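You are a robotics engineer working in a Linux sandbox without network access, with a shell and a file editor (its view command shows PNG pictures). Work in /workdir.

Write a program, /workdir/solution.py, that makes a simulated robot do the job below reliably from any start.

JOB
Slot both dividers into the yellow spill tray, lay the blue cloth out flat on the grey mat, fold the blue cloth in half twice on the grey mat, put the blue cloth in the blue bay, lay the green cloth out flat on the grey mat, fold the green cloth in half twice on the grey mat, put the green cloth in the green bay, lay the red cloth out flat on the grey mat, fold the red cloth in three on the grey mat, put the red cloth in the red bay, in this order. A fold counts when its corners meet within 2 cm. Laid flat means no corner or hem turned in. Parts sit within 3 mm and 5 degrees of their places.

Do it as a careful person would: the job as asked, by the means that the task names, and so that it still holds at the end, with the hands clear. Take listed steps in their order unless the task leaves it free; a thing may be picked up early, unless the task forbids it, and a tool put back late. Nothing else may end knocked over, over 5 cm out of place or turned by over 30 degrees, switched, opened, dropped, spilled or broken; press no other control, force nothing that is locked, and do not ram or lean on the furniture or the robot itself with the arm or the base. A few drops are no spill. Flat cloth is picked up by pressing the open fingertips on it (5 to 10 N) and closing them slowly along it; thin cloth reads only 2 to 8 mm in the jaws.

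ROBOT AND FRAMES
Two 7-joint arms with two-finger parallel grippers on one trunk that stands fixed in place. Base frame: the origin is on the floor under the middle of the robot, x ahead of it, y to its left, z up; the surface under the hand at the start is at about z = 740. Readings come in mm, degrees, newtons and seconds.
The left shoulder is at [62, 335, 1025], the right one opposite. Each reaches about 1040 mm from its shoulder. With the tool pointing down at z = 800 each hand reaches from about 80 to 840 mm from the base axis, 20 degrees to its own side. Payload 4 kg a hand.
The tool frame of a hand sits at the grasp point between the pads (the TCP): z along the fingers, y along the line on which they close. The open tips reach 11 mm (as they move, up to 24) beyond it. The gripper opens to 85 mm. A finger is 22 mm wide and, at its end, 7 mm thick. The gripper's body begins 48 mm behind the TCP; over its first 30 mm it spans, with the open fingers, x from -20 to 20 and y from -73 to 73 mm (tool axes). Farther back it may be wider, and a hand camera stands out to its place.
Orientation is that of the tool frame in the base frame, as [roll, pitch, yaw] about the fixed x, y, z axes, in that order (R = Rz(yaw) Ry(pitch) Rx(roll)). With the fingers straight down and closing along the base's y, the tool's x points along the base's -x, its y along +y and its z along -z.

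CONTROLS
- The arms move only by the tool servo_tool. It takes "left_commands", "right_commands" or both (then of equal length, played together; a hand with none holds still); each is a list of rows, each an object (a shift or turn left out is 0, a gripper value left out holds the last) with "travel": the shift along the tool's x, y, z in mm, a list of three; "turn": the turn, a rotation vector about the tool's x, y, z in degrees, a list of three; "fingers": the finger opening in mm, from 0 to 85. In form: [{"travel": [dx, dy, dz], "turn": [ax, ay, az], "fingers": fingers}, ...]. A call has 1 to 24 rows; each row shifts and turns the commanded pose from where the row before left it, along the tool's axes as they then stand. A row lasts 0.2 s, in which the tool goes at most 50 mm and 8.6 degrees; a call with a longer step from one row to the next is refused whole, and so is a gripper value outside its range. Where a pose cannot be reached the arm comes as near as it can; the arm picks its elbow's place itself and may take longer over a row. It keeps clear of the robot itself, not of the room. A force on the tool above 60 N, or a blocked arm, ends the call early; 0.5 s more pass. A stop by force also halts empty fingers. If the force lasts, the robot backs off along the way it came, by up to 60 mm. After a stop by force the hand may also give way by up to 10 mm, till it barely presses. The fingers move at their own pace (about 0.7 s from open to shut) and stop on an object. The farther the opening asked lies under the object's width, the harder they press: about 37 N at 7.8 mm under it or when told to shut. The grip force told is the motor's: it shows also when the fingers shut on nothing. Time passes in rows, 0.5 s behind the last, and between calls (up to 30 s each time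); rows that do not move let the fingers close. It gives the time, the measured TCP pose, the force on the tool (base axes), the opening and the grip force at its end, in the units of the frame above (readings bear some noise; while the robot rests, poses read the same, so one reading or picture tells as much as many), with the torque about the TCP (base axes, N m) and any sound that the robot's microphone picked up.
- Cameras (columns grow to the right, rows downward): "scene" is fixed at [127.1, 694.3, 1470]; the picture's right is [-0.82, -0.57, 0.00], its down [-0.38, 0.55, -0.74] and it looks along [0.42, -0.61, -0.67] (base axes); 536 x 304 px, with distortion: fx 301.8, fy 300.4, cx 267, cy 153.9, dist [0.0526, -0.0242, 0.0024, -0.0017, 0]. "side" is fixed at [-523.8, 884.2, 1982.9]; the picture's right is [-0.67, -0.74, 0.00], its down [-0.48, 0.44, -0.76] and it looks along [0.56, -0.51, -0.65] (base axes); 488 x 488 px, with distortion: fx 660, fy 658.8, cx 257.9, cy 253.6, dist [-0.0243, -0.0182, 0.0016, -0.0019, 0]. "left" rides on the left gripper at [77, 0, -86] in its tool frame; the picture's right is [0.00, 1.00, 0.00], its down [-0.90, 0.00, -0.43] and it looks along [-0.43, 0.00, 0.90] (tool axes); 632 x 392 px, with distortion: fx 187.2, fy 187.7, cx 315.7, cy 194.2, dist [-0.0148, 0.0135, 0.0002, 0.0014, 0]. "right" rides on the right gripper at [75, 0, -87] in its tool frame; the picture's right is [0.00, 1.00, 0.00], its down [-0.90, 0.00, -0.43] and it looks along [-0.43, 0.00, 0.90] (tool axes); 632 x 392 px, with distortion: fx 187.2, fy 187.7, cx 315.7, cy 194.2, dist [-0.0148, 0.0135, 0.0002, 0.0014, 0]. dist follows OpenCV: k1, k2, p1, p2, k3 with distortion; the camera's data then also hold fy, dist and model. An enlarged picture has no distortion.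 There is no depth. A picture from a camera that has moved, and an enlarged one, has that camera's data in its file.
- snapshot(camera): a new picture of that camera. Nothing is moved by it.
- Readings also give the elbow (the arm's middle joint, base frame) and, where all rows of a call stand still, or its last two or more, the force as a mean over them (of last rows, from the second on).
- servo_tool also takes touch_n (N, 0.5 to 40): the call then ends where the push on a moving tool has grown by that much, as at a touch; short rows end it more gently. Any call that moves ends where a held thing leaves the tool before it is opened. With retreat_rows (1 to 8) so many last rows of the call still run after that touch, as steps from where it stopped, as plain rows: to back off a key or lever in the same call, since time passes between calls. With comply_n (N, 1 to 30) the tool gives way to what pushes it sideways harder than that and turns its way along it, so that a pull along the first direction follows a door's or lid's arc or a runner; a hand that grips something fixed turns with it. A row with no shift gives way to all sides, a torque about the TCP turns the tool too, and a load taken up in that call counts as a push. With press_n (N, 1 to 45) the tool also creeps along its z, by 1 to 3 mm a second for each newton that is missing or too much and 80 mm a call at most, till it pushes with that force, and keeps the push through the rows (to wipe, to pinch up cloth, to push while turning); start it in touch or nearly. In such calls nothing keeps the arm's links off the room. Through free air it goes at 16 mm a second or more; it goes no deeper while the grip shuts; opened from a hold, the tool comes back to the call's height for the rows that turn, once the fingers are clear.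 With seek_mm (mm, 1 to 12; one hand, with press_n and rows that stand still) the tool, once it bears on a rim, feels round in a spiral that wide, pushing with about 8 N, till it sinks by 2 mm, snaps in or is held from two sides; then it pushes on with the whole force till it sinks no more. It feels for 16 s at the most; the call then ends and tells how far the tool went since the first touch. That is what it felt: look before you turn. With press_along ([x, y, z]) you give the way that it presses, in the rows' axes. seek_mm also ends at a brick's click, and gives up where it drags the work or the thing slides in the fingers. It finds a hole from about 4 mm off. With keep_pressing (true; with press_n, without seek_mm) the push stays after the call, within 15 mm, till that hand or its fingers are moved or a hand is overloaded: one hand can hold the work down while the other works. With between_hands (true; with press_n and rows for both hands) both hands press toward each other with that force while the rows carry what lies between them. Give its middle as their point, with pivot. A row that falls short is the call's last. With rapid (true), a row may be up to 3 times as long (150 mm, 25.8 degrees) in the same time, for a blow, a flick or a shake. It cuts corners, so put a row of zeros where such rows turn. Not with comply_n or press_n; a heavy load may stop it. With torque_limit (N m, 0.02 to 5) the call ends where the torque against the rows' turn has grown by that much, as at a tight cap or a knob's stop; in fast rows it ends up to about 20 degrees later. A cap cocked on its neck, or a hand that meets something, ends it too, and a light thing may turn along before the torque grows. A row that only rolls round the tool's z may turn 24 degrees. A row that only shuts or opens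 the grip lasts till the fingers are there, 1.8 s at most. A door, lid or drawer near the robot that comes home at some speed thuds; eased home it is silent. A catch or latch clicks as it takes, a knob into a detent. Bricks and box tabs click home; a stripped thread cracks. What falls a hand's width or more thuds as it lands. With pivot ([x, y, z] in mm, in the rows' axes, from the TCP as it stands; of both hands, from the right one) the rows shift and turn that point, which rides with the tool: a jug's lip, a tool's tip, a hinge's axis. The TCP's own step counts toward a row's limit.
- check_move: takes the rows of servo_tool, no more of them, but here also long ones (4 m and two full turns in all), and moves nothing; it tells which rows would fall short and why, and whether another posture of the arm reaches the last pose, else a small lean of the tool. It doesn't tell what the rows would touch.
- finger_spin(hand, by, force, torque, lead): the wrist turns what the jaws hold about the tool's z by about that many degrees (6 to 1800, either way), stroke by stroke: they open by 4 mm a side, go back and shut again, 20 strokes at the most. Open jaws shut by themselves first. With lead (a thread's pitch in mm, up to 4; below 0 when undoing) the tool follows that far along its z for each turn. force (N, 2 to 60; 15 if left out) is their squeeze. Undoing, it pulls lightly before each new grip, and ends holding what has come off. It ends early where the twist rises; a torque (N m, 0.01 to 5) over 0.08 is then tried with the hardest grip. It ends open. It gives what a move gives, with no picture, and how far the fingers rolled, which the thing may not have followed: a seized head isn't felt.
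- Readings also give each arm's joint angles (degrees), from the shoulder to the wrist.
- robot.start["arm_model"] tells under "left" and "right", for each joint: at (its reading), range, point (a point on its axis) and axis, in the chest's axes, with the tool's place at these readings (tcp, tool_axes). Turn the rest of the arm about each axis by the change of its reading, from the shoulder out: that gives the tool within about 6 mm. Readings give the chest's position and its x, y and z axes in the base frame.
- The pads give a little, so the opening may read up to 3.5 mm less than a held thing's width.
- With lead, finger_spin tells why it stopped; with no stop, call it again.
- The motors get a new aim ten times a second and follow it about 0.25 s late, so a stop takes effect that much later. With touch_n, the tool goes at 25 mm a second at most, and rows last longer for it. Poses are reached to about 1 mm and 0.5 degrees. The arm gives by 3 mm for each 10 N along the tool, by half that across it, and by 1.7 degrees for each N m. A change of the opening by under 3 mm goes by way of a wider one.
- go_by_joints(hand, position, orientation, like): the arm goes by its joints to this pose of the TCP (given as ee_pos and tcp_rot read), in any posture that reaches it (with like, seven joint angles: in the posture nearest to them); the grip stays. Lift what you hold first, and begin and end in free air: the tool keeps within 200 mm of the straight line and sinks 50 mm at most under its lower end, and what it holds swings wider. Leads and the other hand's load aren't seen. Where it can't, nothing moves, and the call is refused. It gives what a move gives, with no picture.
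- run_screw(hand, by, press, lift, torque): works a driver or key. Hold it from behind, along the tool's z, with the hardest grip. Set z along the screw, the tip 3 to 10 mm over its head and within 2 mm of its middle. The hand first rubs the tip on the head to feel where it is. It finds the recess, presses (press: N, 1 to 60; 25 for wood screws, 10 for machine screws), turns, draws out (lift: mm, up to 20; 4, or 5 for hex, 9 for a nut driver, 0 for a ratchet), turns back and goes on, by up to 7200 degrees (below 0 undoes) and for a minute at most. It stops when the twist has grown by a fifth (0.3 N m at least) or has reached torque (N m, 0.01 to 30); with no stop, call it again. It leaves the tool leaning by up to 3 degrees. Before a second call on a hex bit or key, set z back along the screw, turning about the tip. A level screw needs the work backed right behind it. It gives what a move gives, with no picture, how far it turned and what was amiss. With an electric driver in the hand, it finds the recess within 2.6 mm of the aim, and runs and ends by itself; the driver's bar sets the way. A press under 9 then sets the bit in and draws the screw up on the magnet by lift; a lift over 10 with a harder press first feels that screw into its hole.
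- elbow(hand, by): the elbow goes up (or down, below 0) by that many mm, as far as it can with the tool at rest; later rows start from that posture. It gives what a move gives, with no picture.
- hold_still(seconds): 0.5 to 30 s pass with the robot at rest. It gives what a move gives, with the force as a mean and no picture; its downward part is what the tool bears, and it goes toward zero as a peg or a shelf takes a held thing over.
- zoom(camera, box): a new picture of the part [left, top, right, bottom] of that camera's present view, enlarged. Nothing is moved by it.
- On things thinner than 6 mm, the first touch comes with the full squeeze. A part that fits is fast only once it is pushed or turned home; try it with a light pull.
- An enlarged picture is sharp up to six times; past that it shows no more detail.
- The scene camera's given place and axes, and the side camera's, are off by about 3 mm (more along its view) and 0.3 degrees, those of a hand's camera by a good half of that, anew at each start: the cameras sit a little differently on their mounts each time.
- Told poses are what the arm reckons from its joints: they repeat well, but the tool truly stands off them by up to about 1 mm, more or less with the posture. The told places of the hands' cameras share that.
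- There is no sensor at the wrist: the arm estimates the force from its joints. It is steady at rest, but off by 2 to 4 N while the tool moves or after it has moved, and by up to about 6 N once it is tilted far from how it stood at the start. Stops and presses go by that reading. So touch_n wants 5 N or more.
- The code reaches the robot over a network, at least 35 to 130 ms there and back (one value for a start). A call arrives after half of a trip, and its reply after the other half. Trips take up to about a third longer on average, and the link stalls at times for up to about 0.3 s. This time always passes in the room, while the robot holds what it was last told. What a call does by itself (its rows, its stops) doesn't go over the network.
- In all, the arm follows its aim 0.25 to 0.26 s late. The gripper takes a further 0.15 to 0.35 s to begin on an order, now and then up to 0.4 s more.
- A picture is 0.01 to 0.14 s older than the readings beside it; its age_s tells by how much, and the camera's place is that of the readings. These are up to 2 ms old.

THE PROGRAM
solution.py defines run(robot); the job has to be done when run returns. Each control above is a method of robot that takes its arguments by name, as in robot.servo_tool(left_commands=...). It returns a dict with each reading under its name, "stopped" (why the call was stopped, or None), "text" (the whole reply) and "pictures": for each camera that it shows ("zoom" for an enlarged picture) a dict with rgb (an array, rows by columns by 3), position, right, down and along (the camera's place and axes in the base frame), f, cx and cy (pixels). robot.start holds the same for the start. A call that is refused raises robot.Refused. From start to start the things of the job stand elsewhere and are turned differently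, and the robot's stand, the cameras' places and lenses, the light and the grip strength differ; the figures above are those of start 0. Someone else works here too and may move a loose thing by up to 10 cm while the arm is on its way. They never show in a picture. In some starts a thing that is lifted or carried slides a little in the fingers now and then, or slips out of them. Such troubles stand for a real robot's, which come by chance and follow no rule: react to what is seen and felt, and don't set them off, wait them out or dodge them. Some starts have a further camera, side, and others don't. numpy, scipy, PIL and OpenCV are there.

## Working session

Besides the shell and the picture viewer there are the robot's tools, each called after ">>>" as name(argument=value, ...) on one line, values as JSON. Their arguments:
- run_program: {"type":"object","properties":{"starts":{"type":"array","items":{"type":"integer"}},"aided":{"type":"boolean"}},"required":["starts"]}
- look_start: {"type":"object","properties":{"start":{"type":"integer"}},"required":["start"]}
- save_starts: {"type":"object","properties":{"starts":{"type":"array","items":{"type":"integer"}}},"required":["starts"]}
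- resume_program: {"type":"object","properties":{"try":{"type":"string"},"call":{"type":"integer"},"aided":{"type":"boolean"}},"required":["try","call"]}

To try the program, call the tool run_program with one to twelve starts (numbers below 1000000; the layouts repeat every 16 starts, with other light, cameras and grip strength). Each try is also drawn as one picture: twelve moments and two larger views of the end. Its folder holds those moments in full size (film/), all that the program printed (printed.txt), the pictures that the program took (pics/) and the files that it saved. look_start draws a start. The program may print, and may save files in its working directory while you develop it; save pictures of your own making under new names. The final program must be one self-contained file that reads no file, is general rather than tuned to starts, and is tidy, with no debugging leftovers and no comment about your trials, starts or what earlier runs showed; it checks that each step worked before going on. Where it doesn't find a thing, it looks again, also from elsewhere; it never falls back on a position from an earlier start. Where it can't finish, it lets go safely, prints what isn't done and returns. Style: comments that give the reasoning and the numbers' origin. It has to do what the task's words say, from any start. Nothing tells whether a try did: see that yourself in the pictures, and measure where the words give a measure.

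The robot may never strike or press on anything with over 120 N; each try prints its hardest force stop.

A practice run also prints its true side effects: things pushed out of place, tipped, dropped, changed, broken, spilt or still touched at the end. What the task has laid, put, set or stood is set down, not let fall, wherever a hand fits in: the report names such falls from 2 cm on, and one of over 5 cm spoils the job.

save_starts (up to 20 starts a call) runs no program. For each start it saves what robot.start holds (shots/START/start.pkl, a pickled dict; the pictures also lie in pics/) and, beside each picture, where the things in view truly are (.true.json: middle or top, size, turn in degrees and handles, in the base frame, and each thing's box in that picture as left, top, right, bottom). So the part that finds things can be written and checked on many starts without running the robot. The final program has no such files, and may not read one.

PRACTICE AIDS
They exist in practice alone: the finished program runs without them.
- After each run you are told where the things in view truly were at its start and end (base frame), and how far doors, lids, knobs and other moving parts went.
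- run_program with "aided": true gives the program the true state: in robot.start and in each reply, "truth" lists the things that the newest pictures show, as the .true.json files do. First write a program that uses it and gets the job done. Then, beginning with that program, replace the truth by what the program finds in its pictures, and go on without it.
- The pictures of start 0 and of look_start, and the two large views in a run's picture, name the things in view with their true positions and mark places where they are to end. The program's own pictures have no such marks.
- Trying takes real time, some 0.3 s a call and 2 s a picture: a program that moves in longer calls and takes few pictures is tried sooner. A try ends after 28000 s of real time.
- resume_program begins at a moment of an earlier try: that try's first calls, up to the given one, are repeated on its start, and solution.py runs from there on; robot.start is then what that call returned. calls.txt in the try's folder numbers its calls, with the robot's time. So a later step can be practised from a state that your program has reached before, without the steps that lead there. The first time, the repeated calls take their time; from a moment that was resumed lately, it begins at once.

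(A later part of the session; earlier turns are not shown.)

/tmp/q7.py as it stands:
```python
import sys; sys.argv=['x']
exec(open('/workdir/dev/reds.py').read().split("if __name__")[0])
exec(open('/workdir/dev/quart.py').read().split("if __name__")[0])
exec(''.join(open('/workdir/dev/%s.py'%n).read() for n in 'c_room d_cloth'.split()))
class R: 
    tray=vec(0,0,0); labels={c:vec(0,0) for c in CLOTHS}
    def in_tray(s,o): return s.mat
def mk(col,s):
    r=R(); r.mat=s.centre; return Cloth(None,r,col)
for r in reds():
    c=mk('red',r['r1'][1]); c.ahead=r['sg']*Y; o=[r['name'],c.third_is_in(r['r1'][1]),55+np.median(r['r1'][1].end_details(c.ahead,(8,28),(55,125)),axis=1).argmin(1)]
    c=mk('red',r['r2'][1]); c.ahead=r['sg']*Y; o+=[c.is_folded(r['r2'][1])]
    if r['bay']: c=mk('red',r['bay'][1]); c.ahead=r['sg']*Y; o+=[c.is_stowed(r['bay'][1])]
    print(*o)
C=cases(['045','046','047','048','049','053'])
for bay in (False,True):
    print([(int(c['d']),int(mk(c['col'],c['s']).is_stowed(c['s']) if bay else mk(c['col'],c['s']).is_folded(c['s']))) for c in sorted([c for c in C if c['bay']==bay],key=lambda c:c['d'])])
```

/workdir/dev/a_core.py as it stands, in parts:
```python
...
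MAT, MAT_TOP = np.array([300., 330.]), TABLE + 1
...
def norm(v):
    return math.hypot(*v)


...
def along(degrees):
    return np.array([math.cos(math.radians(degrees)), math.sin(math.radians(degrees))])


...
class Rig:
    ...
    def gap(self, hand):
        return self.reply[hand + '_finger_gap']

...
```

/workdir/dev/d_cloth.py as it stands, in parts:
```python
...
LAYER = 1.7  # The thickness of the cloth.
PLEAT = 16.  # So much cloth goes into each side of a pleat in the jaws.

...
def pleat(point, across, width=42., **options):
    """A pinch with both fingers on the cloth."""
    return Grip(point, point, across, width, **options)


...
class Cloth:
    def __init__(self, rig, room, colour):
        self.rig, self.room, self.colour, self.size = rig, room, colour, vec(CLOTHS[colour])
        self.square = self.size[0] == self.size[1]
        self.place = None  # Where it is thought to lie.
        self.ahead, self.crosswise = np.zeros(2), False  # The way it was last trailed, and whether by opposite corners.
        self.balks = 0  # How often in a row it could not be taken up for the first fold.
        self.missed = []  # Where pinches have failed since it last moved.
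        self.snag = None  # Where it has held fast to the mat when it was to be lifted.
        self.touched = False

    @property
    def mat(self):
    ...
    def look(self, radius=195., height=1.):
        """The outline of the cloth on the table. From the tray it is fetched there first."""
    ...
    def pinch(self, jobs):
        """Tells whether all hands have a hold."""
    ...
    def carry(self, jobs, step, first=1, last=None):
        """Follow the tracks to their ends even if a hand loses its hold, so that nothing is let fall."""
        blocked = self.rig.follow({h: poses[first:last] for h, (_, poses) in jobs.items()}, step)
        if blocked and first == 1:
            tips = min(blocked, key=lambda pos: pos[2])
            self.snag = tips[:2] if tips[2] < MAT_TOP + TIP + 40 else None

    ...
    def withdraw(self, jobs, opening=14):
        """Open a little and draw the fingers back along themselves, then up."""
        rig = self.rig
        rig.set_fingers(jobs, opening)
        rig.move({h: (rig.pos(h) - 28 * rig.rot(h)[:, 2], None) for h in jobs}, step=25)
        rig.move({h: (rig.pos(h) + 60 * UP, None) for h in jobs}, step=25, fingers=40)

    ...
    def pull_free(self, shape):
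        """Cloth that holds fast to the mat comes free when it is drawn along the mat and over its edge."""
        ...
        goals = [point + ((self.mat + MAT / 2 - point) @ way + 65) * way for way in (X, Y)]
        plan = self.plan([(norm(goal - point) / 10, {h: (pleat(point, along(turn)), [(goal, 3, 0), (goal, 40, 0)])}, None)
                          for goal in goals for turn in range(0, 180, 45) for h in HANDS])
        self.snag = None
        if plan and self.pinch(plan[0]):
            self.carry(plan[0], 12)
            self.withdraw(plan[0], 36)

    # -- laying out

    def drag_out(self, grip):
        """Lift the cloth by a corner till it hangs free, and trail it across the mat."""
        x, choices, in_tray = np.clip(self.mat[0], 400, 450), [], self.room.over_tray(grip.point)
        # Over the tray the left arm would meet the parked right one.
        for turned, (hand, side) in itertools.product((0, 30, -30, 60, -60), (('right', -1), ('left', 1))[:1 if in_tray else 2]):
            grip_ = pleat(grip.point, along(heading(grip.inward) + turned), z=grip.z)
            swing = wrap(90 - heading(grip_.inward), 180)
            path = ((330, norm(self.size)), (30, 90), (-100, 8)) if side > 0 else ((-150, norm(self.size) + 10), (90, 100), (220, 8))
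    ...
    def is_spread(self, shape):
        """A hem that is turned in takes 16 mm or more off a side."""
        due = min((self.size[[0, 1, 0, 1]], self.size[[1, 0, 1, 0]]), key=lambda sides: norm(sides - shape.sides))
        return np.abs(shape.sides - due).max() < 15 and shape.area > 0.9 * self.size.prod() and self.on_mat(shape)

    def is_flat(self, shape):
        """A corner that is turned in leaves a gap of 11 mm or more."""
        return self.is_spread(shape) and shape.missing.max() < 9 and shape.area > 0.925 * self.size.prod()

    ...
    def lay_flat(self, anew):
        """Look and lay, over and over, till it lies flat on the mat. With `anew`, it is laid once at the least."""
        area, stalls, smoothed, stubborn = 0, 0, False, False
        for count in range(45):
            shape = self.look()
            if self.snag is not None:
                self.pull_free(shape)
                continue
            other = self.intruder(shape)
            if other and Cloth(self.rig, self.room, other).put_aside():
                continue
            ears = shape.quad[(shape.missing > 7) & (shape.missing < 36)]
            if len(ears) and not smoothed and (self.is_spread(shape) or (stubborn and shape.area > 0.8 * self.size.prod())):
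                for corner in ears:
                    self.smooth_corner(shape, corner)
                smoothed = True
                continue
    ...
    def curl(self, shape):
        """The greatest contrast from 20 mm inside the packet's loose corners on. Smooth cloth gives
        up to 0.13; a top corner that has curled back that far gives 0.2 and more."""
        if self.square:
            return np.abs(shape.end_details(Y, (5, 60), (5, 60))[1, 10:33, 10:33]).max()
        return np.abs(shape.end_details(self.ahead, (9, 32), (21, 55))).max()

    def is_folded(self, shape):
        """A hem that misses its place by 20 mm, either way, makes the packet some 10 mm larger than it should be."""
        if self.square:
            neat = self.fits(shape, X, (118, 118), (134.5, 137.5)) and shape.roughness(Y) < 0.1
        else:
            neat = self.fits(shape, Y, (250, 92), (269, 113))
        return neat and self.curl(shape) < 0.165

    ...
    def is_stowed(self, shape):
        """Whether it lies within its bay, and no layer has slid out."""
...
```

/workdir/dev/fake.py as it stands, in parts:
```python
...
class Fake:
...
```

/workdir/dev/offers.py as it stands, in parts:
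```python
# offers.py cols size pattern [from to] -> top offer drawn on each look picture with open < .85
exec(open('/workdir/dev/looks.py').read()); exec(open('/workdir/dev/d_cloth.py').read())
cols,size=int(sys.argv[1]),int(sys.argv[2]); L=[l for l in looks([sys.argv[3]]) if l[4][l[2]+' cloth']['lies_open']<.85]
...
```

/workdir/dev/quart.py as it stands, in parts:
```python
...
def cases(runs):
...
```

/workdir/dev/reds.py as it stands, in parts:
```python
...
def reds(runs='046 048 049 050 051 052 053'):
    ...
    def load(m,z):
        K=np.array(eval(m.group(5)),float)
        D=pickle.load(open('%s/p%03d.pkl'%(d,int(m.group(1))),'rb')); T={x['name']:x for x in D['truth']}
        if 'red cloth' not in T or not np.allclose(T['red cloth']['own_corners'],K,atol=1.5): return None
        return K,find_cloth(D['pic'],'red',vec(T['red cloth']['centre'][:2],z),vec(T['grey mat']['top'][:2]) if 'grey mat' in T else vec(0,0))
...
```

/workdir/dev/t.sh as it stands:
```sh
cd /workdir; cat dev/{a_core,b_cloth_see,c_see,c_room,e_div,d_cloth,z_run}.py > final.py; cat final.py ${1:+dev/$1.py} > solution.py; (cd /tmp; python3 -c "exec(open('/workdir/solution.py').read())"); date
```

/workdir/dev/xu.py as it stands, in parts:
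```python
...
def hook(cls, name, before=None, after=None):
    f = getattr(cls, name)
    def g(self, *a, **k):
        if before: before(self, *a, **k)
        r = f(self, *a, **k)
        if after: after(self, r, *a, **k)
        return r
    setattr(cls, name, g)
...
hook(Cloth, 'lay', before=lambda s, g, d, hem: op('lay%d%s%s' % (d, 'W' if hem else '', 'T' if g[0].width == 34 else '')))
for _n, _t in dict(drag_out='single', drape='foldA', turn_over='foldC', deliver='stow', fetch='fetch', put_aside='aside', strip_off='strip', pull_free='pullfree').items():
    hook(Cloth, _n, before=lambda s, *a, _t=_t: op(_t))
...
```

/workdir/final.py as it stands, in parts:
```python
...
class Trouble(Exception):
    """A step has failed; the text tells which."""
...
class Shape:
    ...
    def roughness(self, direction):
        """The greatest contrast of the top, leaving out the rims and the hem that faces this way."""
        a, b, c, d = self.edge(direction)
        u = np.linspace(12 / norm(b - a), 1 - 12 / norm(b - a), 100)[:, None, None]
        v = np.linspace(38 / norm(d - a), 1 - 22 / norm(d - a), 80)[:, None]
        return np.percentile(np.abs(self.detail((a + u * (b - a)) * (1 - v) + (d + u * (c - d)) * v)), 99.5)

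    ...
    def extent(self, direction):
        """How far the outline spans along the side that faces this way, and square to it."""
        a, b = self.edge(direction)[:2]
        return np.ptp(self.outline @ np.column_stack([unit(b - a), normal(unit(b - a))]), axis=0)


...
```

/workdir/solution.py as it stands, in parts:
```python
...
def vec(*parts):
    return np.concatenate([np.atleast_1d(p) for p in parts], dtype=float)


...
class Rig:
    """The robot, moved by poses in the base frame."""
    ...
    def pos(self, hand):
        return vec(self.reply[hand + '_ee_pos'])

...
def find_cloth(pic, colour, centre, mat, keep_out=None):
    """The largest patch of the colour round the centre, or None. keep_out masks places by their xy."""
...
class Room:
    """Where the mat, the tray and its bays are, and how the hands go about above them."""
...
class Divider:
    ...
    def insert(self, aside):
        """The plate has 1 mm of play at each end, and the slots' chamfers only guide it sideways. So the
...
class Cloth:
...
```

View /tmp/m.png

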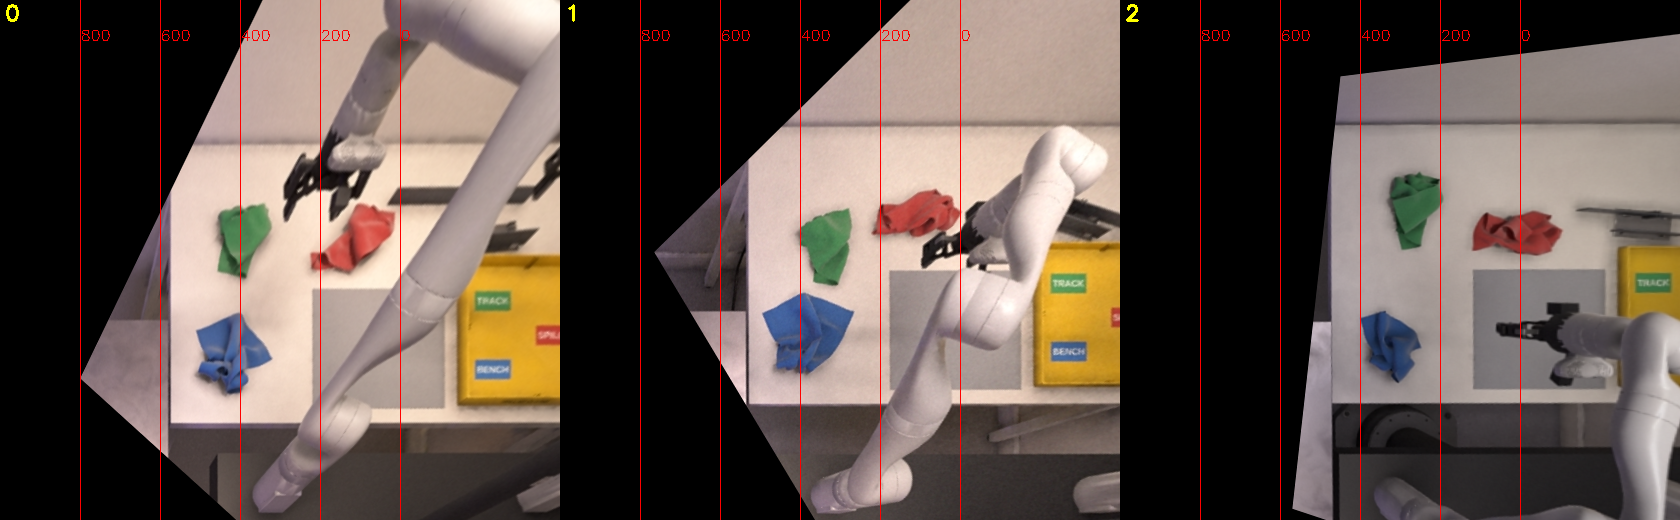

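```bash
cd /workdir; cp dev/d_cloth.py dev/old15_d_cloth.py; python3 - <<'E'
s=open('dev/d_cloth.py').read()
def rep(a,b):
    global s
    assert s.count(a)==1,a
    s=s.replace(a,b)
rep("""        self.touched = False

    @property""","""        self.slips = 0  # How often in a row it has been drawn out of the jaws as it was lifted.
        self.touched = False

    @property""")
rep("""        if blocked and first == 1:
            tips""","""        if first == 1:
            self.slips = self.slips + 1 if any(self.rig.gap(h) < 0.5 for h in jobs) else 0
        if blocked and first == 1:
            tips""")
rep("""    # -- laying out
""",'''    def slide_off(self, shape):
        """Cloth that slides but cannot be lifted may be caught in the mat anywhere, so all of it is drawn off
        to the left, where the table goes on for 350 mm. It is taken near its middle to keep its tail short."""
        points, goal = (shape.outline + 25 * shape.inward)[::25], self.mat + (MAT[1] / 2 + 295) * Y
        points = points[np.linalg.norm(points - shape.centre, axis=1).argsort()[:4]]
        plan = self.plan([(3 * rank, {'left': (pleat(point, along(turn)), [(point, 15, 0), ((point + goal) / 2, 15, 0), (goal, 15, 0)])}, None)
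                          for rank, point in enumerate(points) for turn in range(0, 180, 45)])
        self.slips = 0
        if plan and self.pinch(plan[0]):
            self.carry(plan[0], 20)
            self.withdraw(plan[0], 36)
            self.place, self.ahead, self.crosswise = goal - 130 * Y, Y, False

    # -- laying out
''')
rep("""            shape = self.look()
            if self.snag is not None:
                self.pull_free(shape)
                continue
""","""            if self.rig.reply['time_s'] > TIME_LIMIT:
                break
            shape = self.look()
            if self.snag is not None:
                self.pull_free(shape)
                continue
            if self.slips > 1:
                self.slide_off(shape)
                continue
""")
rep("""PLEAT = 16.""","""TIME_LIMIT = 7200.  # After two hours of work, a cloth that is not yet flat is given up.
PLEAT = 16.""")
rep("""        \"\"\"A corner that is turned in leaves a gap of 11 mm or more.\"\"\"
        return self.is_spread(shape) and shape.missing.max() < 9 and""","""        \"\"\"A corner that is turned in leaves a gap of 8 mm or more.\"\"\"
        return self.is_spread(shape) and shape.missing.max() < 8 and""")
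open('dev/d_cloth.py','w').write(s)
E
cat > /tmp/q9.py <<'E'
exec(open('/tmp/q7.py').read().split("for r in reds()")[0])
np.set_printoptions(precision=0,suppress=True)
C=cases(['045','046','047','048','049','053'])
for bay in (True,False):
  for c in sorted([c for c in C if c['bay']==bay and c['d']<40],key=lambda c:c['d']):
    s=c['s']; k=mk(c['col'],s); e=s.extent(Y)
    ok=int(k.is_stowed(s) if bay else k.is_folded(s))
    if ok or c['d']<=20: print('BAY' if bay else 'mat',c.get('name',''),int(c['d']),ok,e,s.extent(X),'fill %.2f rough %.2f curl %.2f'%(s.area/e.prod(),s.roughness(Y),k.curl(s)),s.missing)
E
python3 /tmp/q9.py
```

```text
BAY 048:14:187 8 1 [133. 126.] [130. 134.] fill 0.94 rough 0.05 curl 0.08 [8. 0. 3. 6.]
BAY 053:66:68 10 1 [128. 123.] [123. 128.] fill 0.88 rough 0.04 curl 0.09 [4. 1. 5. 1.]
BAY 048:23:67 12 1 [134. 134.] [131. 127.] fill 0.85 rough 0.04 curl 0.07 [0. 2. 0. 6.]
BAY /045:0:61 12 1 [130. 132.] [130. 125.] fill 0.89 rough 0.03 curl 0.13 [1. 1. 2. 5.]
BAY /045:8:90 13 1 [136. 124.] [130. 137.] fill 0.86 rough 0.04 curl 0.12 [2. 0. 0. 4.]
BAY 053:59:206 13 1 [128. 124.] [127. 128.] fill 0.91 rough 0.05 curl 0.07 [3. 1. 2. 3.]
BAY 045:12:61 13 1 [126. 133.] [132. 126.] fill 0.93 rough 0.03 curl 0.24 [4. 1. 2. 8.]
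BAY 048:16:74 13 1 [130. 135.] [133. 125.] fill 0.85 rough 0.03 curl 0.06 [ 4.  1.  1. 10.]
BAY 053:64:68 13 1 [132. 125.] [125. 132.] fill 0.84 rough 0.10 curl 0.04 [7. 1. 1. 3.]
BAY 053:64:72 13 1 [131. 123.] [122. 131.] fill 0.83 rough 0.10 curl 0.05 [8. 1. 1. 4.]
BAY 053:64:193 13 1 [128. 125.] [134. 131.] fill 0.88 rough 0.05 curl 0.06 [2. 2. 4. 5.]
BAY 048:12:59 15 1 [128. 121.] [124. 128.] fill 0.91 rough 0.04 curl 0.07 [1. 1. 4. 5.]
BAY 053:59:86 16 1 [128. 127.] [127. 128.] fill 0.92 rough 0.03 curl 0.07 [2. 2. 1. 1.]
BAY 048:22:141 16 1 [128. 125.] [128. 128.] fill 0.94 rough 0.05 curl 0.20 [1. 1. 1. 5.]
BAY /045:3:61 17 1 [135. 124.] [132. 135.] fill 0.89 rough 0.04 curl 0.06 [5. 4. 0. 5.]
BAY 053:66:284 17 0 [131. 129.] [128. 129.] fill 0.86 rough 0.05 curl 0.38 [ 4.  4.  5. 12.]
BAY 048:20:75 18 0 [136. 124.] [130. 136.] fill 0.88 rough 0.03 curl 0.04 [ 3.  3.  8. 14.]
BAY 048:14:85 18 1 [135. 130.] [133. 128.] fill 0.87 rough 0.04 curl 0.04 [5. 2. 1. 8.]
BAY 048:16:178 19 0 [131. 135.] [134. 127.] fill 0.87 rough 0.03 curl 0.40 [3. 1. 1. 5.]
BAY 048:13:92 20 1 [128. 122.] [123. 127.] fill 0.94 rough 0.11 curl 0.18 [1. 1. 2. 5.]
BAY 046:10:167 22 1 [134. 125.] [131. 137.] fill 0.89 rough 0.05 curl 0.10 [7. 2. 3. 8.]
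BAY /047:5:64 22 1 [127. 131.] [130. 129.] fill 0.92 rough 0.04 curl 0.11 [1. 1. 2. 5.]
BAY 048:19:61 25 1 [126. 133.] [137. 127.] fill 0.95 rough 0.03 curl 0.06 [1. 1. 4. 2.]
BAY 048:21:62 26 1 [133. 134.] [132. 129.] fill 0.86 rough 0.03 curl 0.08 [3. 2. 3. 5.]
mat /045:0:47 5 1 [130. 129.] [129. 130.] fill 0.97 rough 0.04 curl 0.04 [3. 1. 1. 3.]
mat 053:64:169 6 1 [131. 130.] [130. 130.] fill 0.94 rough 0.03 curl 0.03 [1. 1. 1. 3.]
mat 053:66:57 8 1 [136. 129.] [129. 135.] fill 0.93 rough 0.03 curl 0.03 [1. 1. 1. 9.]
mat 053:66:174 8 1 [135. 130.] [131. 136.] fill 0.94 rough 0.03 curl 0.06 [1. 0. 4. 8.]
mat 048:14:178 10 1 [136. 126.] [126. 134.] fill 0.92 rough 0.08 curl 0.06 [2. 1. 5. 1.]
mat 053:64:180 10 1 [130. 130.] [131. 132.] fill 0.88 rough 0.04 curl 0.03 [2. 2. 2. 5.]
mat 053:49:55 10 0 [133. 126.] [126. 133.] fill 0.95 rough 0.18 curl 0.05 [ 1.  2.  3. 13.]
mat 053:58:263 11 1 [132. 123.] [123. 132.] fill 0.95 rough 0.04 curl 0.05 [2. 1. 1. 2.]
mat /045:8:77 12 1 [133. 129.] [129. 132.] fill 0.97 rough 0.03 curl 0.05 [1. 1. 1. 6.]
mat 048:16:65 12 1 [133. 131.] [132. 132.] fill 0.96 rough 0.03 curl 0.03 [1. 2. 2. 8.]
mat /046:3:70 12 1 [133. 130.] [130. 133.] fill 0.95 rough 0.03 curl 0.06 [5. 1. 2. 2.]
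mat 053:64:53 13 1 [133. 129.] [129. 133.] fill 0.96 rough 0.03 curl 0.03 [1. 3. 4. 4.]
mat 053:66:273 13 1 [133. 129.] [130. 132.] fill 0.95 rough 0.03 curl 0.04 [1. 2. 1. 6.]
mat /046:0:142 13 1 [133. 130.] [130. 133.] fill 0.93 rough 0.04 curl 0.05 [3. 1. 2. 2.]
mat 053:58:71 13 1 [139. 133.] [131. 137.] fill 0.87 rough 0.04 curl 0.06 [3. 2. 1. 1.]
mat /047:6:91 14 0 [146. 139.] [136. 136.] fill 0.79 rough 0.14 curl 0.13 [ 5.  5.  4. 15.]
mat 048:23:58 14 1 [132. 133.] [133. 133.] fill 0.96 rough 0.03 curl 0.02 [1. 2. 4. 5.]
mat /045:3:48 15 1 [138. 129.] [131. 135.] fill 0.93 rough 0.03 curl 0.05 [2. 1. 9. 3.]
mat /047:4:68 15 1 [133. 128.] [129. 131.] fill 0.96 rough 0.04 curl 0.09 [2. 1. 3. 5.]
mat 048:12:193 15 1 [135. 133.] [133. 135.] fill 0.94 rough 0.04 curl 0.04 [ 1.  0.  5. 12.]
mat 048:20:63 15 0 [140. 129.] [132. 139.] fill 0.93 rough 0.03 curl 0.03 [ 1.  2.  4. 14.]
mat 048:20:65 15 0 [139. 129.] [132. 139.] fill 0.93 rough 0.03 curl 0.03 [ 1.  2.  4. 14.]
mat 053:59:73 15 1 [132. 126.] [127. 131.] fill 0.95 rough 0.03 curl 0.05 [1. 1. 4. 0.]
mat /047:5:52 16 1 [133. 129.] [131. 134.] fill 0.97 rough 0.03 curl 0.09 [1. 0. 2. 6.]
mat 048:16:169 16 1 [133. 132.] [132. 133.] fill 0.97 rough 0.04 curl 0.05 [1. 2. 5. 0.]
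mat 053:59:193 16 1 [136. 129.] [131. 130.] fill 0.91 rough 0.04 curl 0.05 [1. 3. 1. 6.]
mat 048:22:132 16 1 [135. 131.] [131. 132.] fill 0.94 rough 0.04 curl 0.07 [2. 0. 3. 7.]
mat 048:12:50 17 1 [132. 132.] [133. 132.] fill 0.97 rough 0.03 curl 0.04 [1. 2. 1. 8.]
mat 047:11:75 18 1 [131. 128.] [129. 132.] fill 0.97 rough 0.03 curl 0.10 [1. 2. 3. 1.]
mat 045:12:47 18 1 [131. 133.] [133. 131.] fill 0.96 rough 0.03 curl 0.05 [1. 1. 1. 6.]
mat 053:50:279 19 1 [136. 129.] [130. 136.] fill 0.94 rough 0.03 curl 0.08 [ 3.  3. 14.  5.]
mat 048:14:76 20 1 [137. 136.] [133. 131.] fill 0.89 rough 0.04 curl 0.02 [8. 1. 1. 7.]
mat 046:10:158 22 1 [131. 127.] [128. 131.] fill 0.96 rough 0.04 curl 0.10 [1. 3. 2. 0.]
```

```bash
cd /workdir; python3 - <<'E'
s=open('dev/xu.py').read()
s=s.replace("pull_free='pullfree')","pull_free='pullfree', slide_off='slideoff')")
s+='''import calendar
_CUT = calendar.timegm((2026, 12, 24, 6, 35, 0))
def cut(s, *a, **k):
    if _CUT < time.time() < _CUT + 1200: raise Trouble('practice session out of wall time')
hook(Cloth, 'lay', before=cut); hook(Cloth, 'drag_out', before=cut); hook(Cloth, 'drape', before=cut); hook(Cloth, 'smooth_corner', before=cut); hook(Cloth, 'slide_off', before=cut); hook(Cloth, 'pull_free', before=cut)
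'''
open('dev/xu.py','w').write(s)
E
bash dev/t.sh xu; python3 -c "
import calendar,time; print(calendar.timegm((2026,12,24,6,35,0))-time.time())"; cat dev/smoke.py | head -50; grep -n "except\|suppress" final.py; grep -n "def let_go" -A22 final.py
```

```text
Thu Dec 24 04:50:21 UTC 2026
6278.747726678848
# runs the moves on a kinematic stand-in, with made-up outlines
import sys,os; sys.path.insert(0,'/workdir/dev')
from fake import *
os.makedirs('/tmp/fake_start1',exist_ok=True); os.chdir('/tmp/fake_start1')
exec(open('/workdir/solution.py').read())
def rect(c,w,h,yaw=0):
    s=Shape.__new__(Shape); Rm=turn_about(UP,yaw)[:2,:2]
    s.quad=c+np.array([[-w,-h],[w,-h],[w,h],[-w,h]])/2@Rm.T; s.outline=resample(s.quad,1.); s.area=w*h; s.centre=c; return s
for n in (0,3,4,10):
    f=Fake(n,glob.glob('/workdir/runs/046_start3/p0[45]*.pkl')[:1]); rig=make_rig(f); room=quick_room(rig); CUR[0]=None; m=room.mat
    C=Cloth(rig,room,'blue'); s=rect(m,260,260); s.outline=s.outline[np.linalg.norm(s.outline-s.quad[2],axis=1)>14]
    C.smooth_corner(s,s.quad[2]); h=rect(vec(405,np.clip(50,m[1]-24,m[1]+24)),130,260)
    print(m,C.turn_over(h,-Y,4),C.deliver(C.slide_in(rect(h.centre+65*Y,130,130))))
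    R=Cloth(rig,room,'red'); print(R.turn_over(rect(m+30*Y,260,206),-Y,3))
    print(R.deliver(R.slide_in(rect(m+80*Y,260,103))))
    for c,w,h in (('red',260,104),('blue',130,130),('green',130,130)):
        s=rect(room.in_tray(room.labels[c]),w,h); t=np.roll(s.outline,-6,0)-np.roll(s.outline,6,0); s.inward=np.array([unit(normal(v)) for v in t])
        K=Cloth(rig,room,c); K.fetch(s); print(c,K.is_stowed(s),K.place)
    room.travel({})
    room.let_go(); print(room.arrive({'left': room.park('left')}))
    C.view=lambda *a: rect(m+vec(150,100),120,120); print('aside',C.put_aside())
    pic=pickle.load(open(glob.glob('/workdir/runs/049_start45/p*.pkl')[-1],'rb'))['pic']; s=rect(m,10,10); s.plan=type('o',(),dict(pic=pic)); print(C.intruder(s))
220:        except self.robot.Refused:
234:            with contextlib.suppress(self.robot.Refused):
818:            except Trouble:
1783:        except (Trouble, robot.Refused) as trouble:
799:    def let_go(self):
800-        """Set down whatever is held right where it is, and clear the hands."""
801-        rig = self.rig
802-        for h in HANDS:
803-            if 0.5 < rig.gap(h) < 12:
804-                rig.move({h: (vec(rig.pos(h)[:2], TABLE + TIP), None)}, step=10, touch_n=8)
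805-                rig.set_fingers([h], 30)
806-            rig.move({h: (vec(rig.pos(h)[:2], max(rig.pos(h)[2], TABLE + 150)), None)})
807-        self.travel({})
808-
809-    # -- looking about
810-
811-    def search(self, spot, near):
812-        """What spot(picture) finds in the wide views over the table, beginning at `near`; one by one."""
813-        views = [vec(x, y) for x in (420, 600, 790) for y in (-250, 230)]
814-        for point in [vec(near)] + sorted(views, key=lambda p: norm(p - near)):
815-            hand = 'left' if point[1] > -60 else 'right'
816-            try:
817-                self.present(hand, self.rig.view_pose(hand, vec(point, TABLE), 450, 0))
818-            except Trouble:
819-                continue
820-            found = spot(self.rig.wide_view(hand))
821-            if found is not None:
```

```bash
cd /workdir; cat > /tmp/s2.py <<'E'
import sys,os; sys.path.insert(0,'/workdir/dev')
from fake import *
import json
os.makedirs('/tmp/fake_start1',exist_ok=True); os.chdir('/tmp/fake_start1')
exec(open('/workdir/solution.py').read())
pic=pickle.load(open('/workdir/runs/059_start100/p639.pkl','rb'))['pic']
import copy
for n in (0,2,4,9,11):
    f=Fake(n,glob.glob('/workdir/runs/046_start3/p0[45]*.pkl')[:1]); rig=Rig(f); room=Room(rig)
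    room.mat=vec({0:(425,60),2:(475,-40),4:(375,110),9:(425,110),11:(425,-40)}[n]); room.tray=vec(*(room.mat+(30,-350)),0)
    for k in (639,769,1242):
        pic=dict(pickle.load(open('/workdir/runs/059_start100/p%d.pkl'%k,'rb'))['pic']); pic['position']=pic['position']+vec(room.mat-(375,110),0)
        s=find_cloth(pic,'red',vec(room.mat,742),room.mat,room.over_tray)
        C=Cloth(rig,room,'red'); C.slips=2; t=time.time(); C.slide_off(s); print(n,k,C.place,C.slips,rig.pos('left'),round(time.time()-t,1))
E
python3 /tmp/s2.py; grep -c PLAN /tmp/fake_start1/log.txt; grep -E "PLAN|PINCH|!!" /tmp/fake_start1/log.txt | head -8
```

```text
1
   1 PLAN L0
   1 #1 t=0.0   L p=[341.9  76.7 836. ] F=[0. 0. 0.] gap=42.0 q=[  24   27   42   90  -18   70 -159] R p=[ 420. -320.  960.] F=[0. 0. 0.] gap=85.2 q=[  2  35 -39  73  21  80 140] !! 
Traceback (most recent call last):
  File "/tmp/s2.py", line 14, in <module>
    C=Cloth(rig,room,'red'); C.slips=2; t=time.time(); C.slide_off(s); print(n,k,C.place,C.slips,rig.pos('left'),round(time.time()-t,1))
                                                       ~~~~~~~~~~~^^^
  File "<string>", line 1809, in g
  File "<string>", line 1809, in g
  File "<string>", line 1306, in slide_off
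  File "<string>", line 1809, in g
  File "<string>", line 1226, in pinch
  File "<string>", line 1809, in g
  File "<string>", line 785, in approach
  File "<string>", line 767, in arrive
  File "<string>", line 235, in raise_elbow
  File "<string>", line 1796, in call
  File "<string>", line 192, in call
AttributeError: 'Fake' object has no attribute 'elbow'
```

```bash
cd /workdir; sed -i 's/rig=Rig(f); room=Room(rig)/f.elbow=lambda hand,by,f=f: f.servo_tool(**{hand+"_commands":[{}]}); f.go_by_joints=lambda hand,f=f,**k: f.servo_tool(**{hand+"_commands":[{}]}); rig=Rig(f); room=Room(rig); room.arrive_=room.arrive/' /tmp/s2.py; python3 /tmp/s2.py 2>&1 | tail -20; grep -E "PLAN|PINCH|UNREACHED" /tmp/fake_start1/log.txt | tr '\n' ';'; tail -9 /tmp/fake_start1/log.txt | cut -c1-100
```

```text
0 639 [425. 390.] 0 [425. 520. 868.] 0.1
0 769 [425. 390.] 0 [425. 520. 868.] 0.1
0 1242 [425. 390.] 0 [425. 520. 868.] 0.1
2 639 [475. 290.] 0 [475. 420. 868.] 0.1
2 769 [475. 290.] 0 [475. 420. 868.] 0.1
2 1242 [475. 290.] 0 [475. 420. 868.] 0.1
4 639 [375. 440.] 0 [375. 570. 868.] 0.1
4 769 [375. 440.] 0 [375. 570. 868.] 0.1
4 1242 [375. 440.] 0 [375. 570. 868.] 0.1
9 639 [425. 440.] 0 [425. 570. 868.] 0.1
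9 769 [425. 440.] 0 [425. 570. 868.] 0.1
9 1242 [425. 440.] 0 [425. 570. 868.] 0.1
11 639 [425. 290.] 0 [425. 420. 868.] 0.1
11 769 [425. 290.] 0 [425. 420. 868.] 0.1
11 1242 [425. 290.] 0 [425. 420. 868.] 0.1
   1 PLAN L0;   1 PINCH [2];   2 PLAN L0;   2 PINCH [2];   2 PLAN L0;   2 PINCH [2];   3 PLAN L0;   3 PINCH [2];   4 PLAN L0;   4 PINCH [2];   4 PLAN L0;   5 PINCH [2];   5 PLAN L0;   5 PINCH [2];   6 PLAN L0;   6 PINCH [2];   7 PLAN L0;   7 PINCH [2];   7 PLAN L0;   8 PINCH [2];   8 PLAN L0;   8 PINCH [2];   9 PLAN L0;   9 PINCH [2];  10 PLAN L0;  10 PINCH [2];  10 PLAN L0;  10 PINCH [2];  11 PLAN L0;  11 PINCH [2];  11 #27 t=0.0   L p=[346.4 -34.9 766. ] F=[0. 0. 0.] gap=42.0 q=[ -2  22 -43  82  15  82 139] !! 
  11 #28 t=0.0  {'press_n': 7.0} L p=[346.4 -34.9 766. ] F=[0. 0. 0.] gap=42.0 q=[ -2  22 -43  82  1
  11 #29 t=0.0  {'press_n': 7.0} L p=[346.4 -34.9 766. ] F=[0. 0. 0.] gap=2 q=[ -2  22 -43  82  15  
  11 PINCH [2]
  11 #30 t=0.0   L p=[421.7 401.  780. ] F=[0. 0. 0.] gap=2 q=[ -2  22 -43  82  15  82 139] !! 
  11 #31 t=0.0   L p=[425. 420. 780.] F=[0. 0. 0.] gap=2 q=[ -2  22 -43  82  15  82 139] !! 
  11 #32 t=0.0   L p=[425. 420. 780.] F=[0. 0. 0.] gap=36.0 q=[ -2  22 -43  82  15  82 139] !! 
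  11 #33 t=0.0   L p=[425. 420. 808.] F=[0. 0. 0.] gap=36.0 q=[ -2  22 -43  82  15  82 139] !! 
  11 #34 t=0.0   L p=[425. 420. 868.] F=[0. 0. 0.] gap=40.0 q=[ -2  22 -43  82  15  82 139] !! 
```

```bash
cd /workdir/runs; for r in 059 053 049 048; do for d in ${r}_*; do echo "$d log $(date -u -r $d/log.txt +%T) dir $(date -u -r $d +%T) ctime-film $(date -u -d @$(stat -c %Z $d/film.png) +%T) pics $(ls $d/pics | wc -l)"; done | sort -k3 | tail -4; done
```

```text
059_start101 log 01:55:00 dir 01:55:53 ctime-film 01:55:53 pics 102
059_start103 log 02:52:42 dir 02:54:25 ctime-film 02:54:24 pics 186
059_start100 log 03:39:01 dir 03:42:26 ctime-film 03:42:26 pics 254
059_start102 log 04:38:58 dir 04:41:48 ctime-film 04:41:48 pics 314
053_start66 log 00:20:53 dir 00:21:20 ctime-film 00:21:20 pics 58
053_start64 log 00:21:00 dir 00:21:29 ctime-film 00:21:29 pics 66
053_start68 log 00:21:06 dir 00:21:36 ctime-film 00:21:36 pics 152
053_start59 log 00:21:49 dir 00:22:16 ctime-film 00:22:16 pics 64
049_start35 log 22:55:45 dir 22:56:13 ctime-film 22:56:13 pics 82
049_start43 log 22:56:53 dir 22:57:26 ctime-film 22:57:26 pics 104
049_start40 log 22:56:55 dir 22:57:26 ctime-film 22:57:26 pics 92
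049_start32 log 22:58:28 dir 22:59:00 ctime-film 22:59:00 pics 88
048_start16 log 22:09:38 dir 22:10:02 ctime-film 22:10:02 pics 38
048_start15 log 22:09:50 dir 22:10:13 ctime-film 22:10:13 pics 36
048_start13 log 22:10:27 dir 22:10:51 ctime-film 22:10:51 pics 38
048_start12 log 22:11:16 dir 22:11:38 ctime-film 22:11:38 pics 40
```

```bash
cd /workdir; sed -i 's/6, 35, 0/6, 34, 0/' dev/xu.py; cat >> dev/xu.py <<'E'
def cut2(s, *a, **k):
    if _CUT + 150 < time.time() < _CUT + 1200: raise Trouble('practice session out of wall time')
hook(Cloth, 'turn_over', before=cut2); hook(Cloth, 'deliver', before=cut2); hook(Cloth, 'strip_off', before=cut2)
E
bash dev/t.sh xu
```

```text
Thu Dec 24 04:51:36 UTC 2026
```

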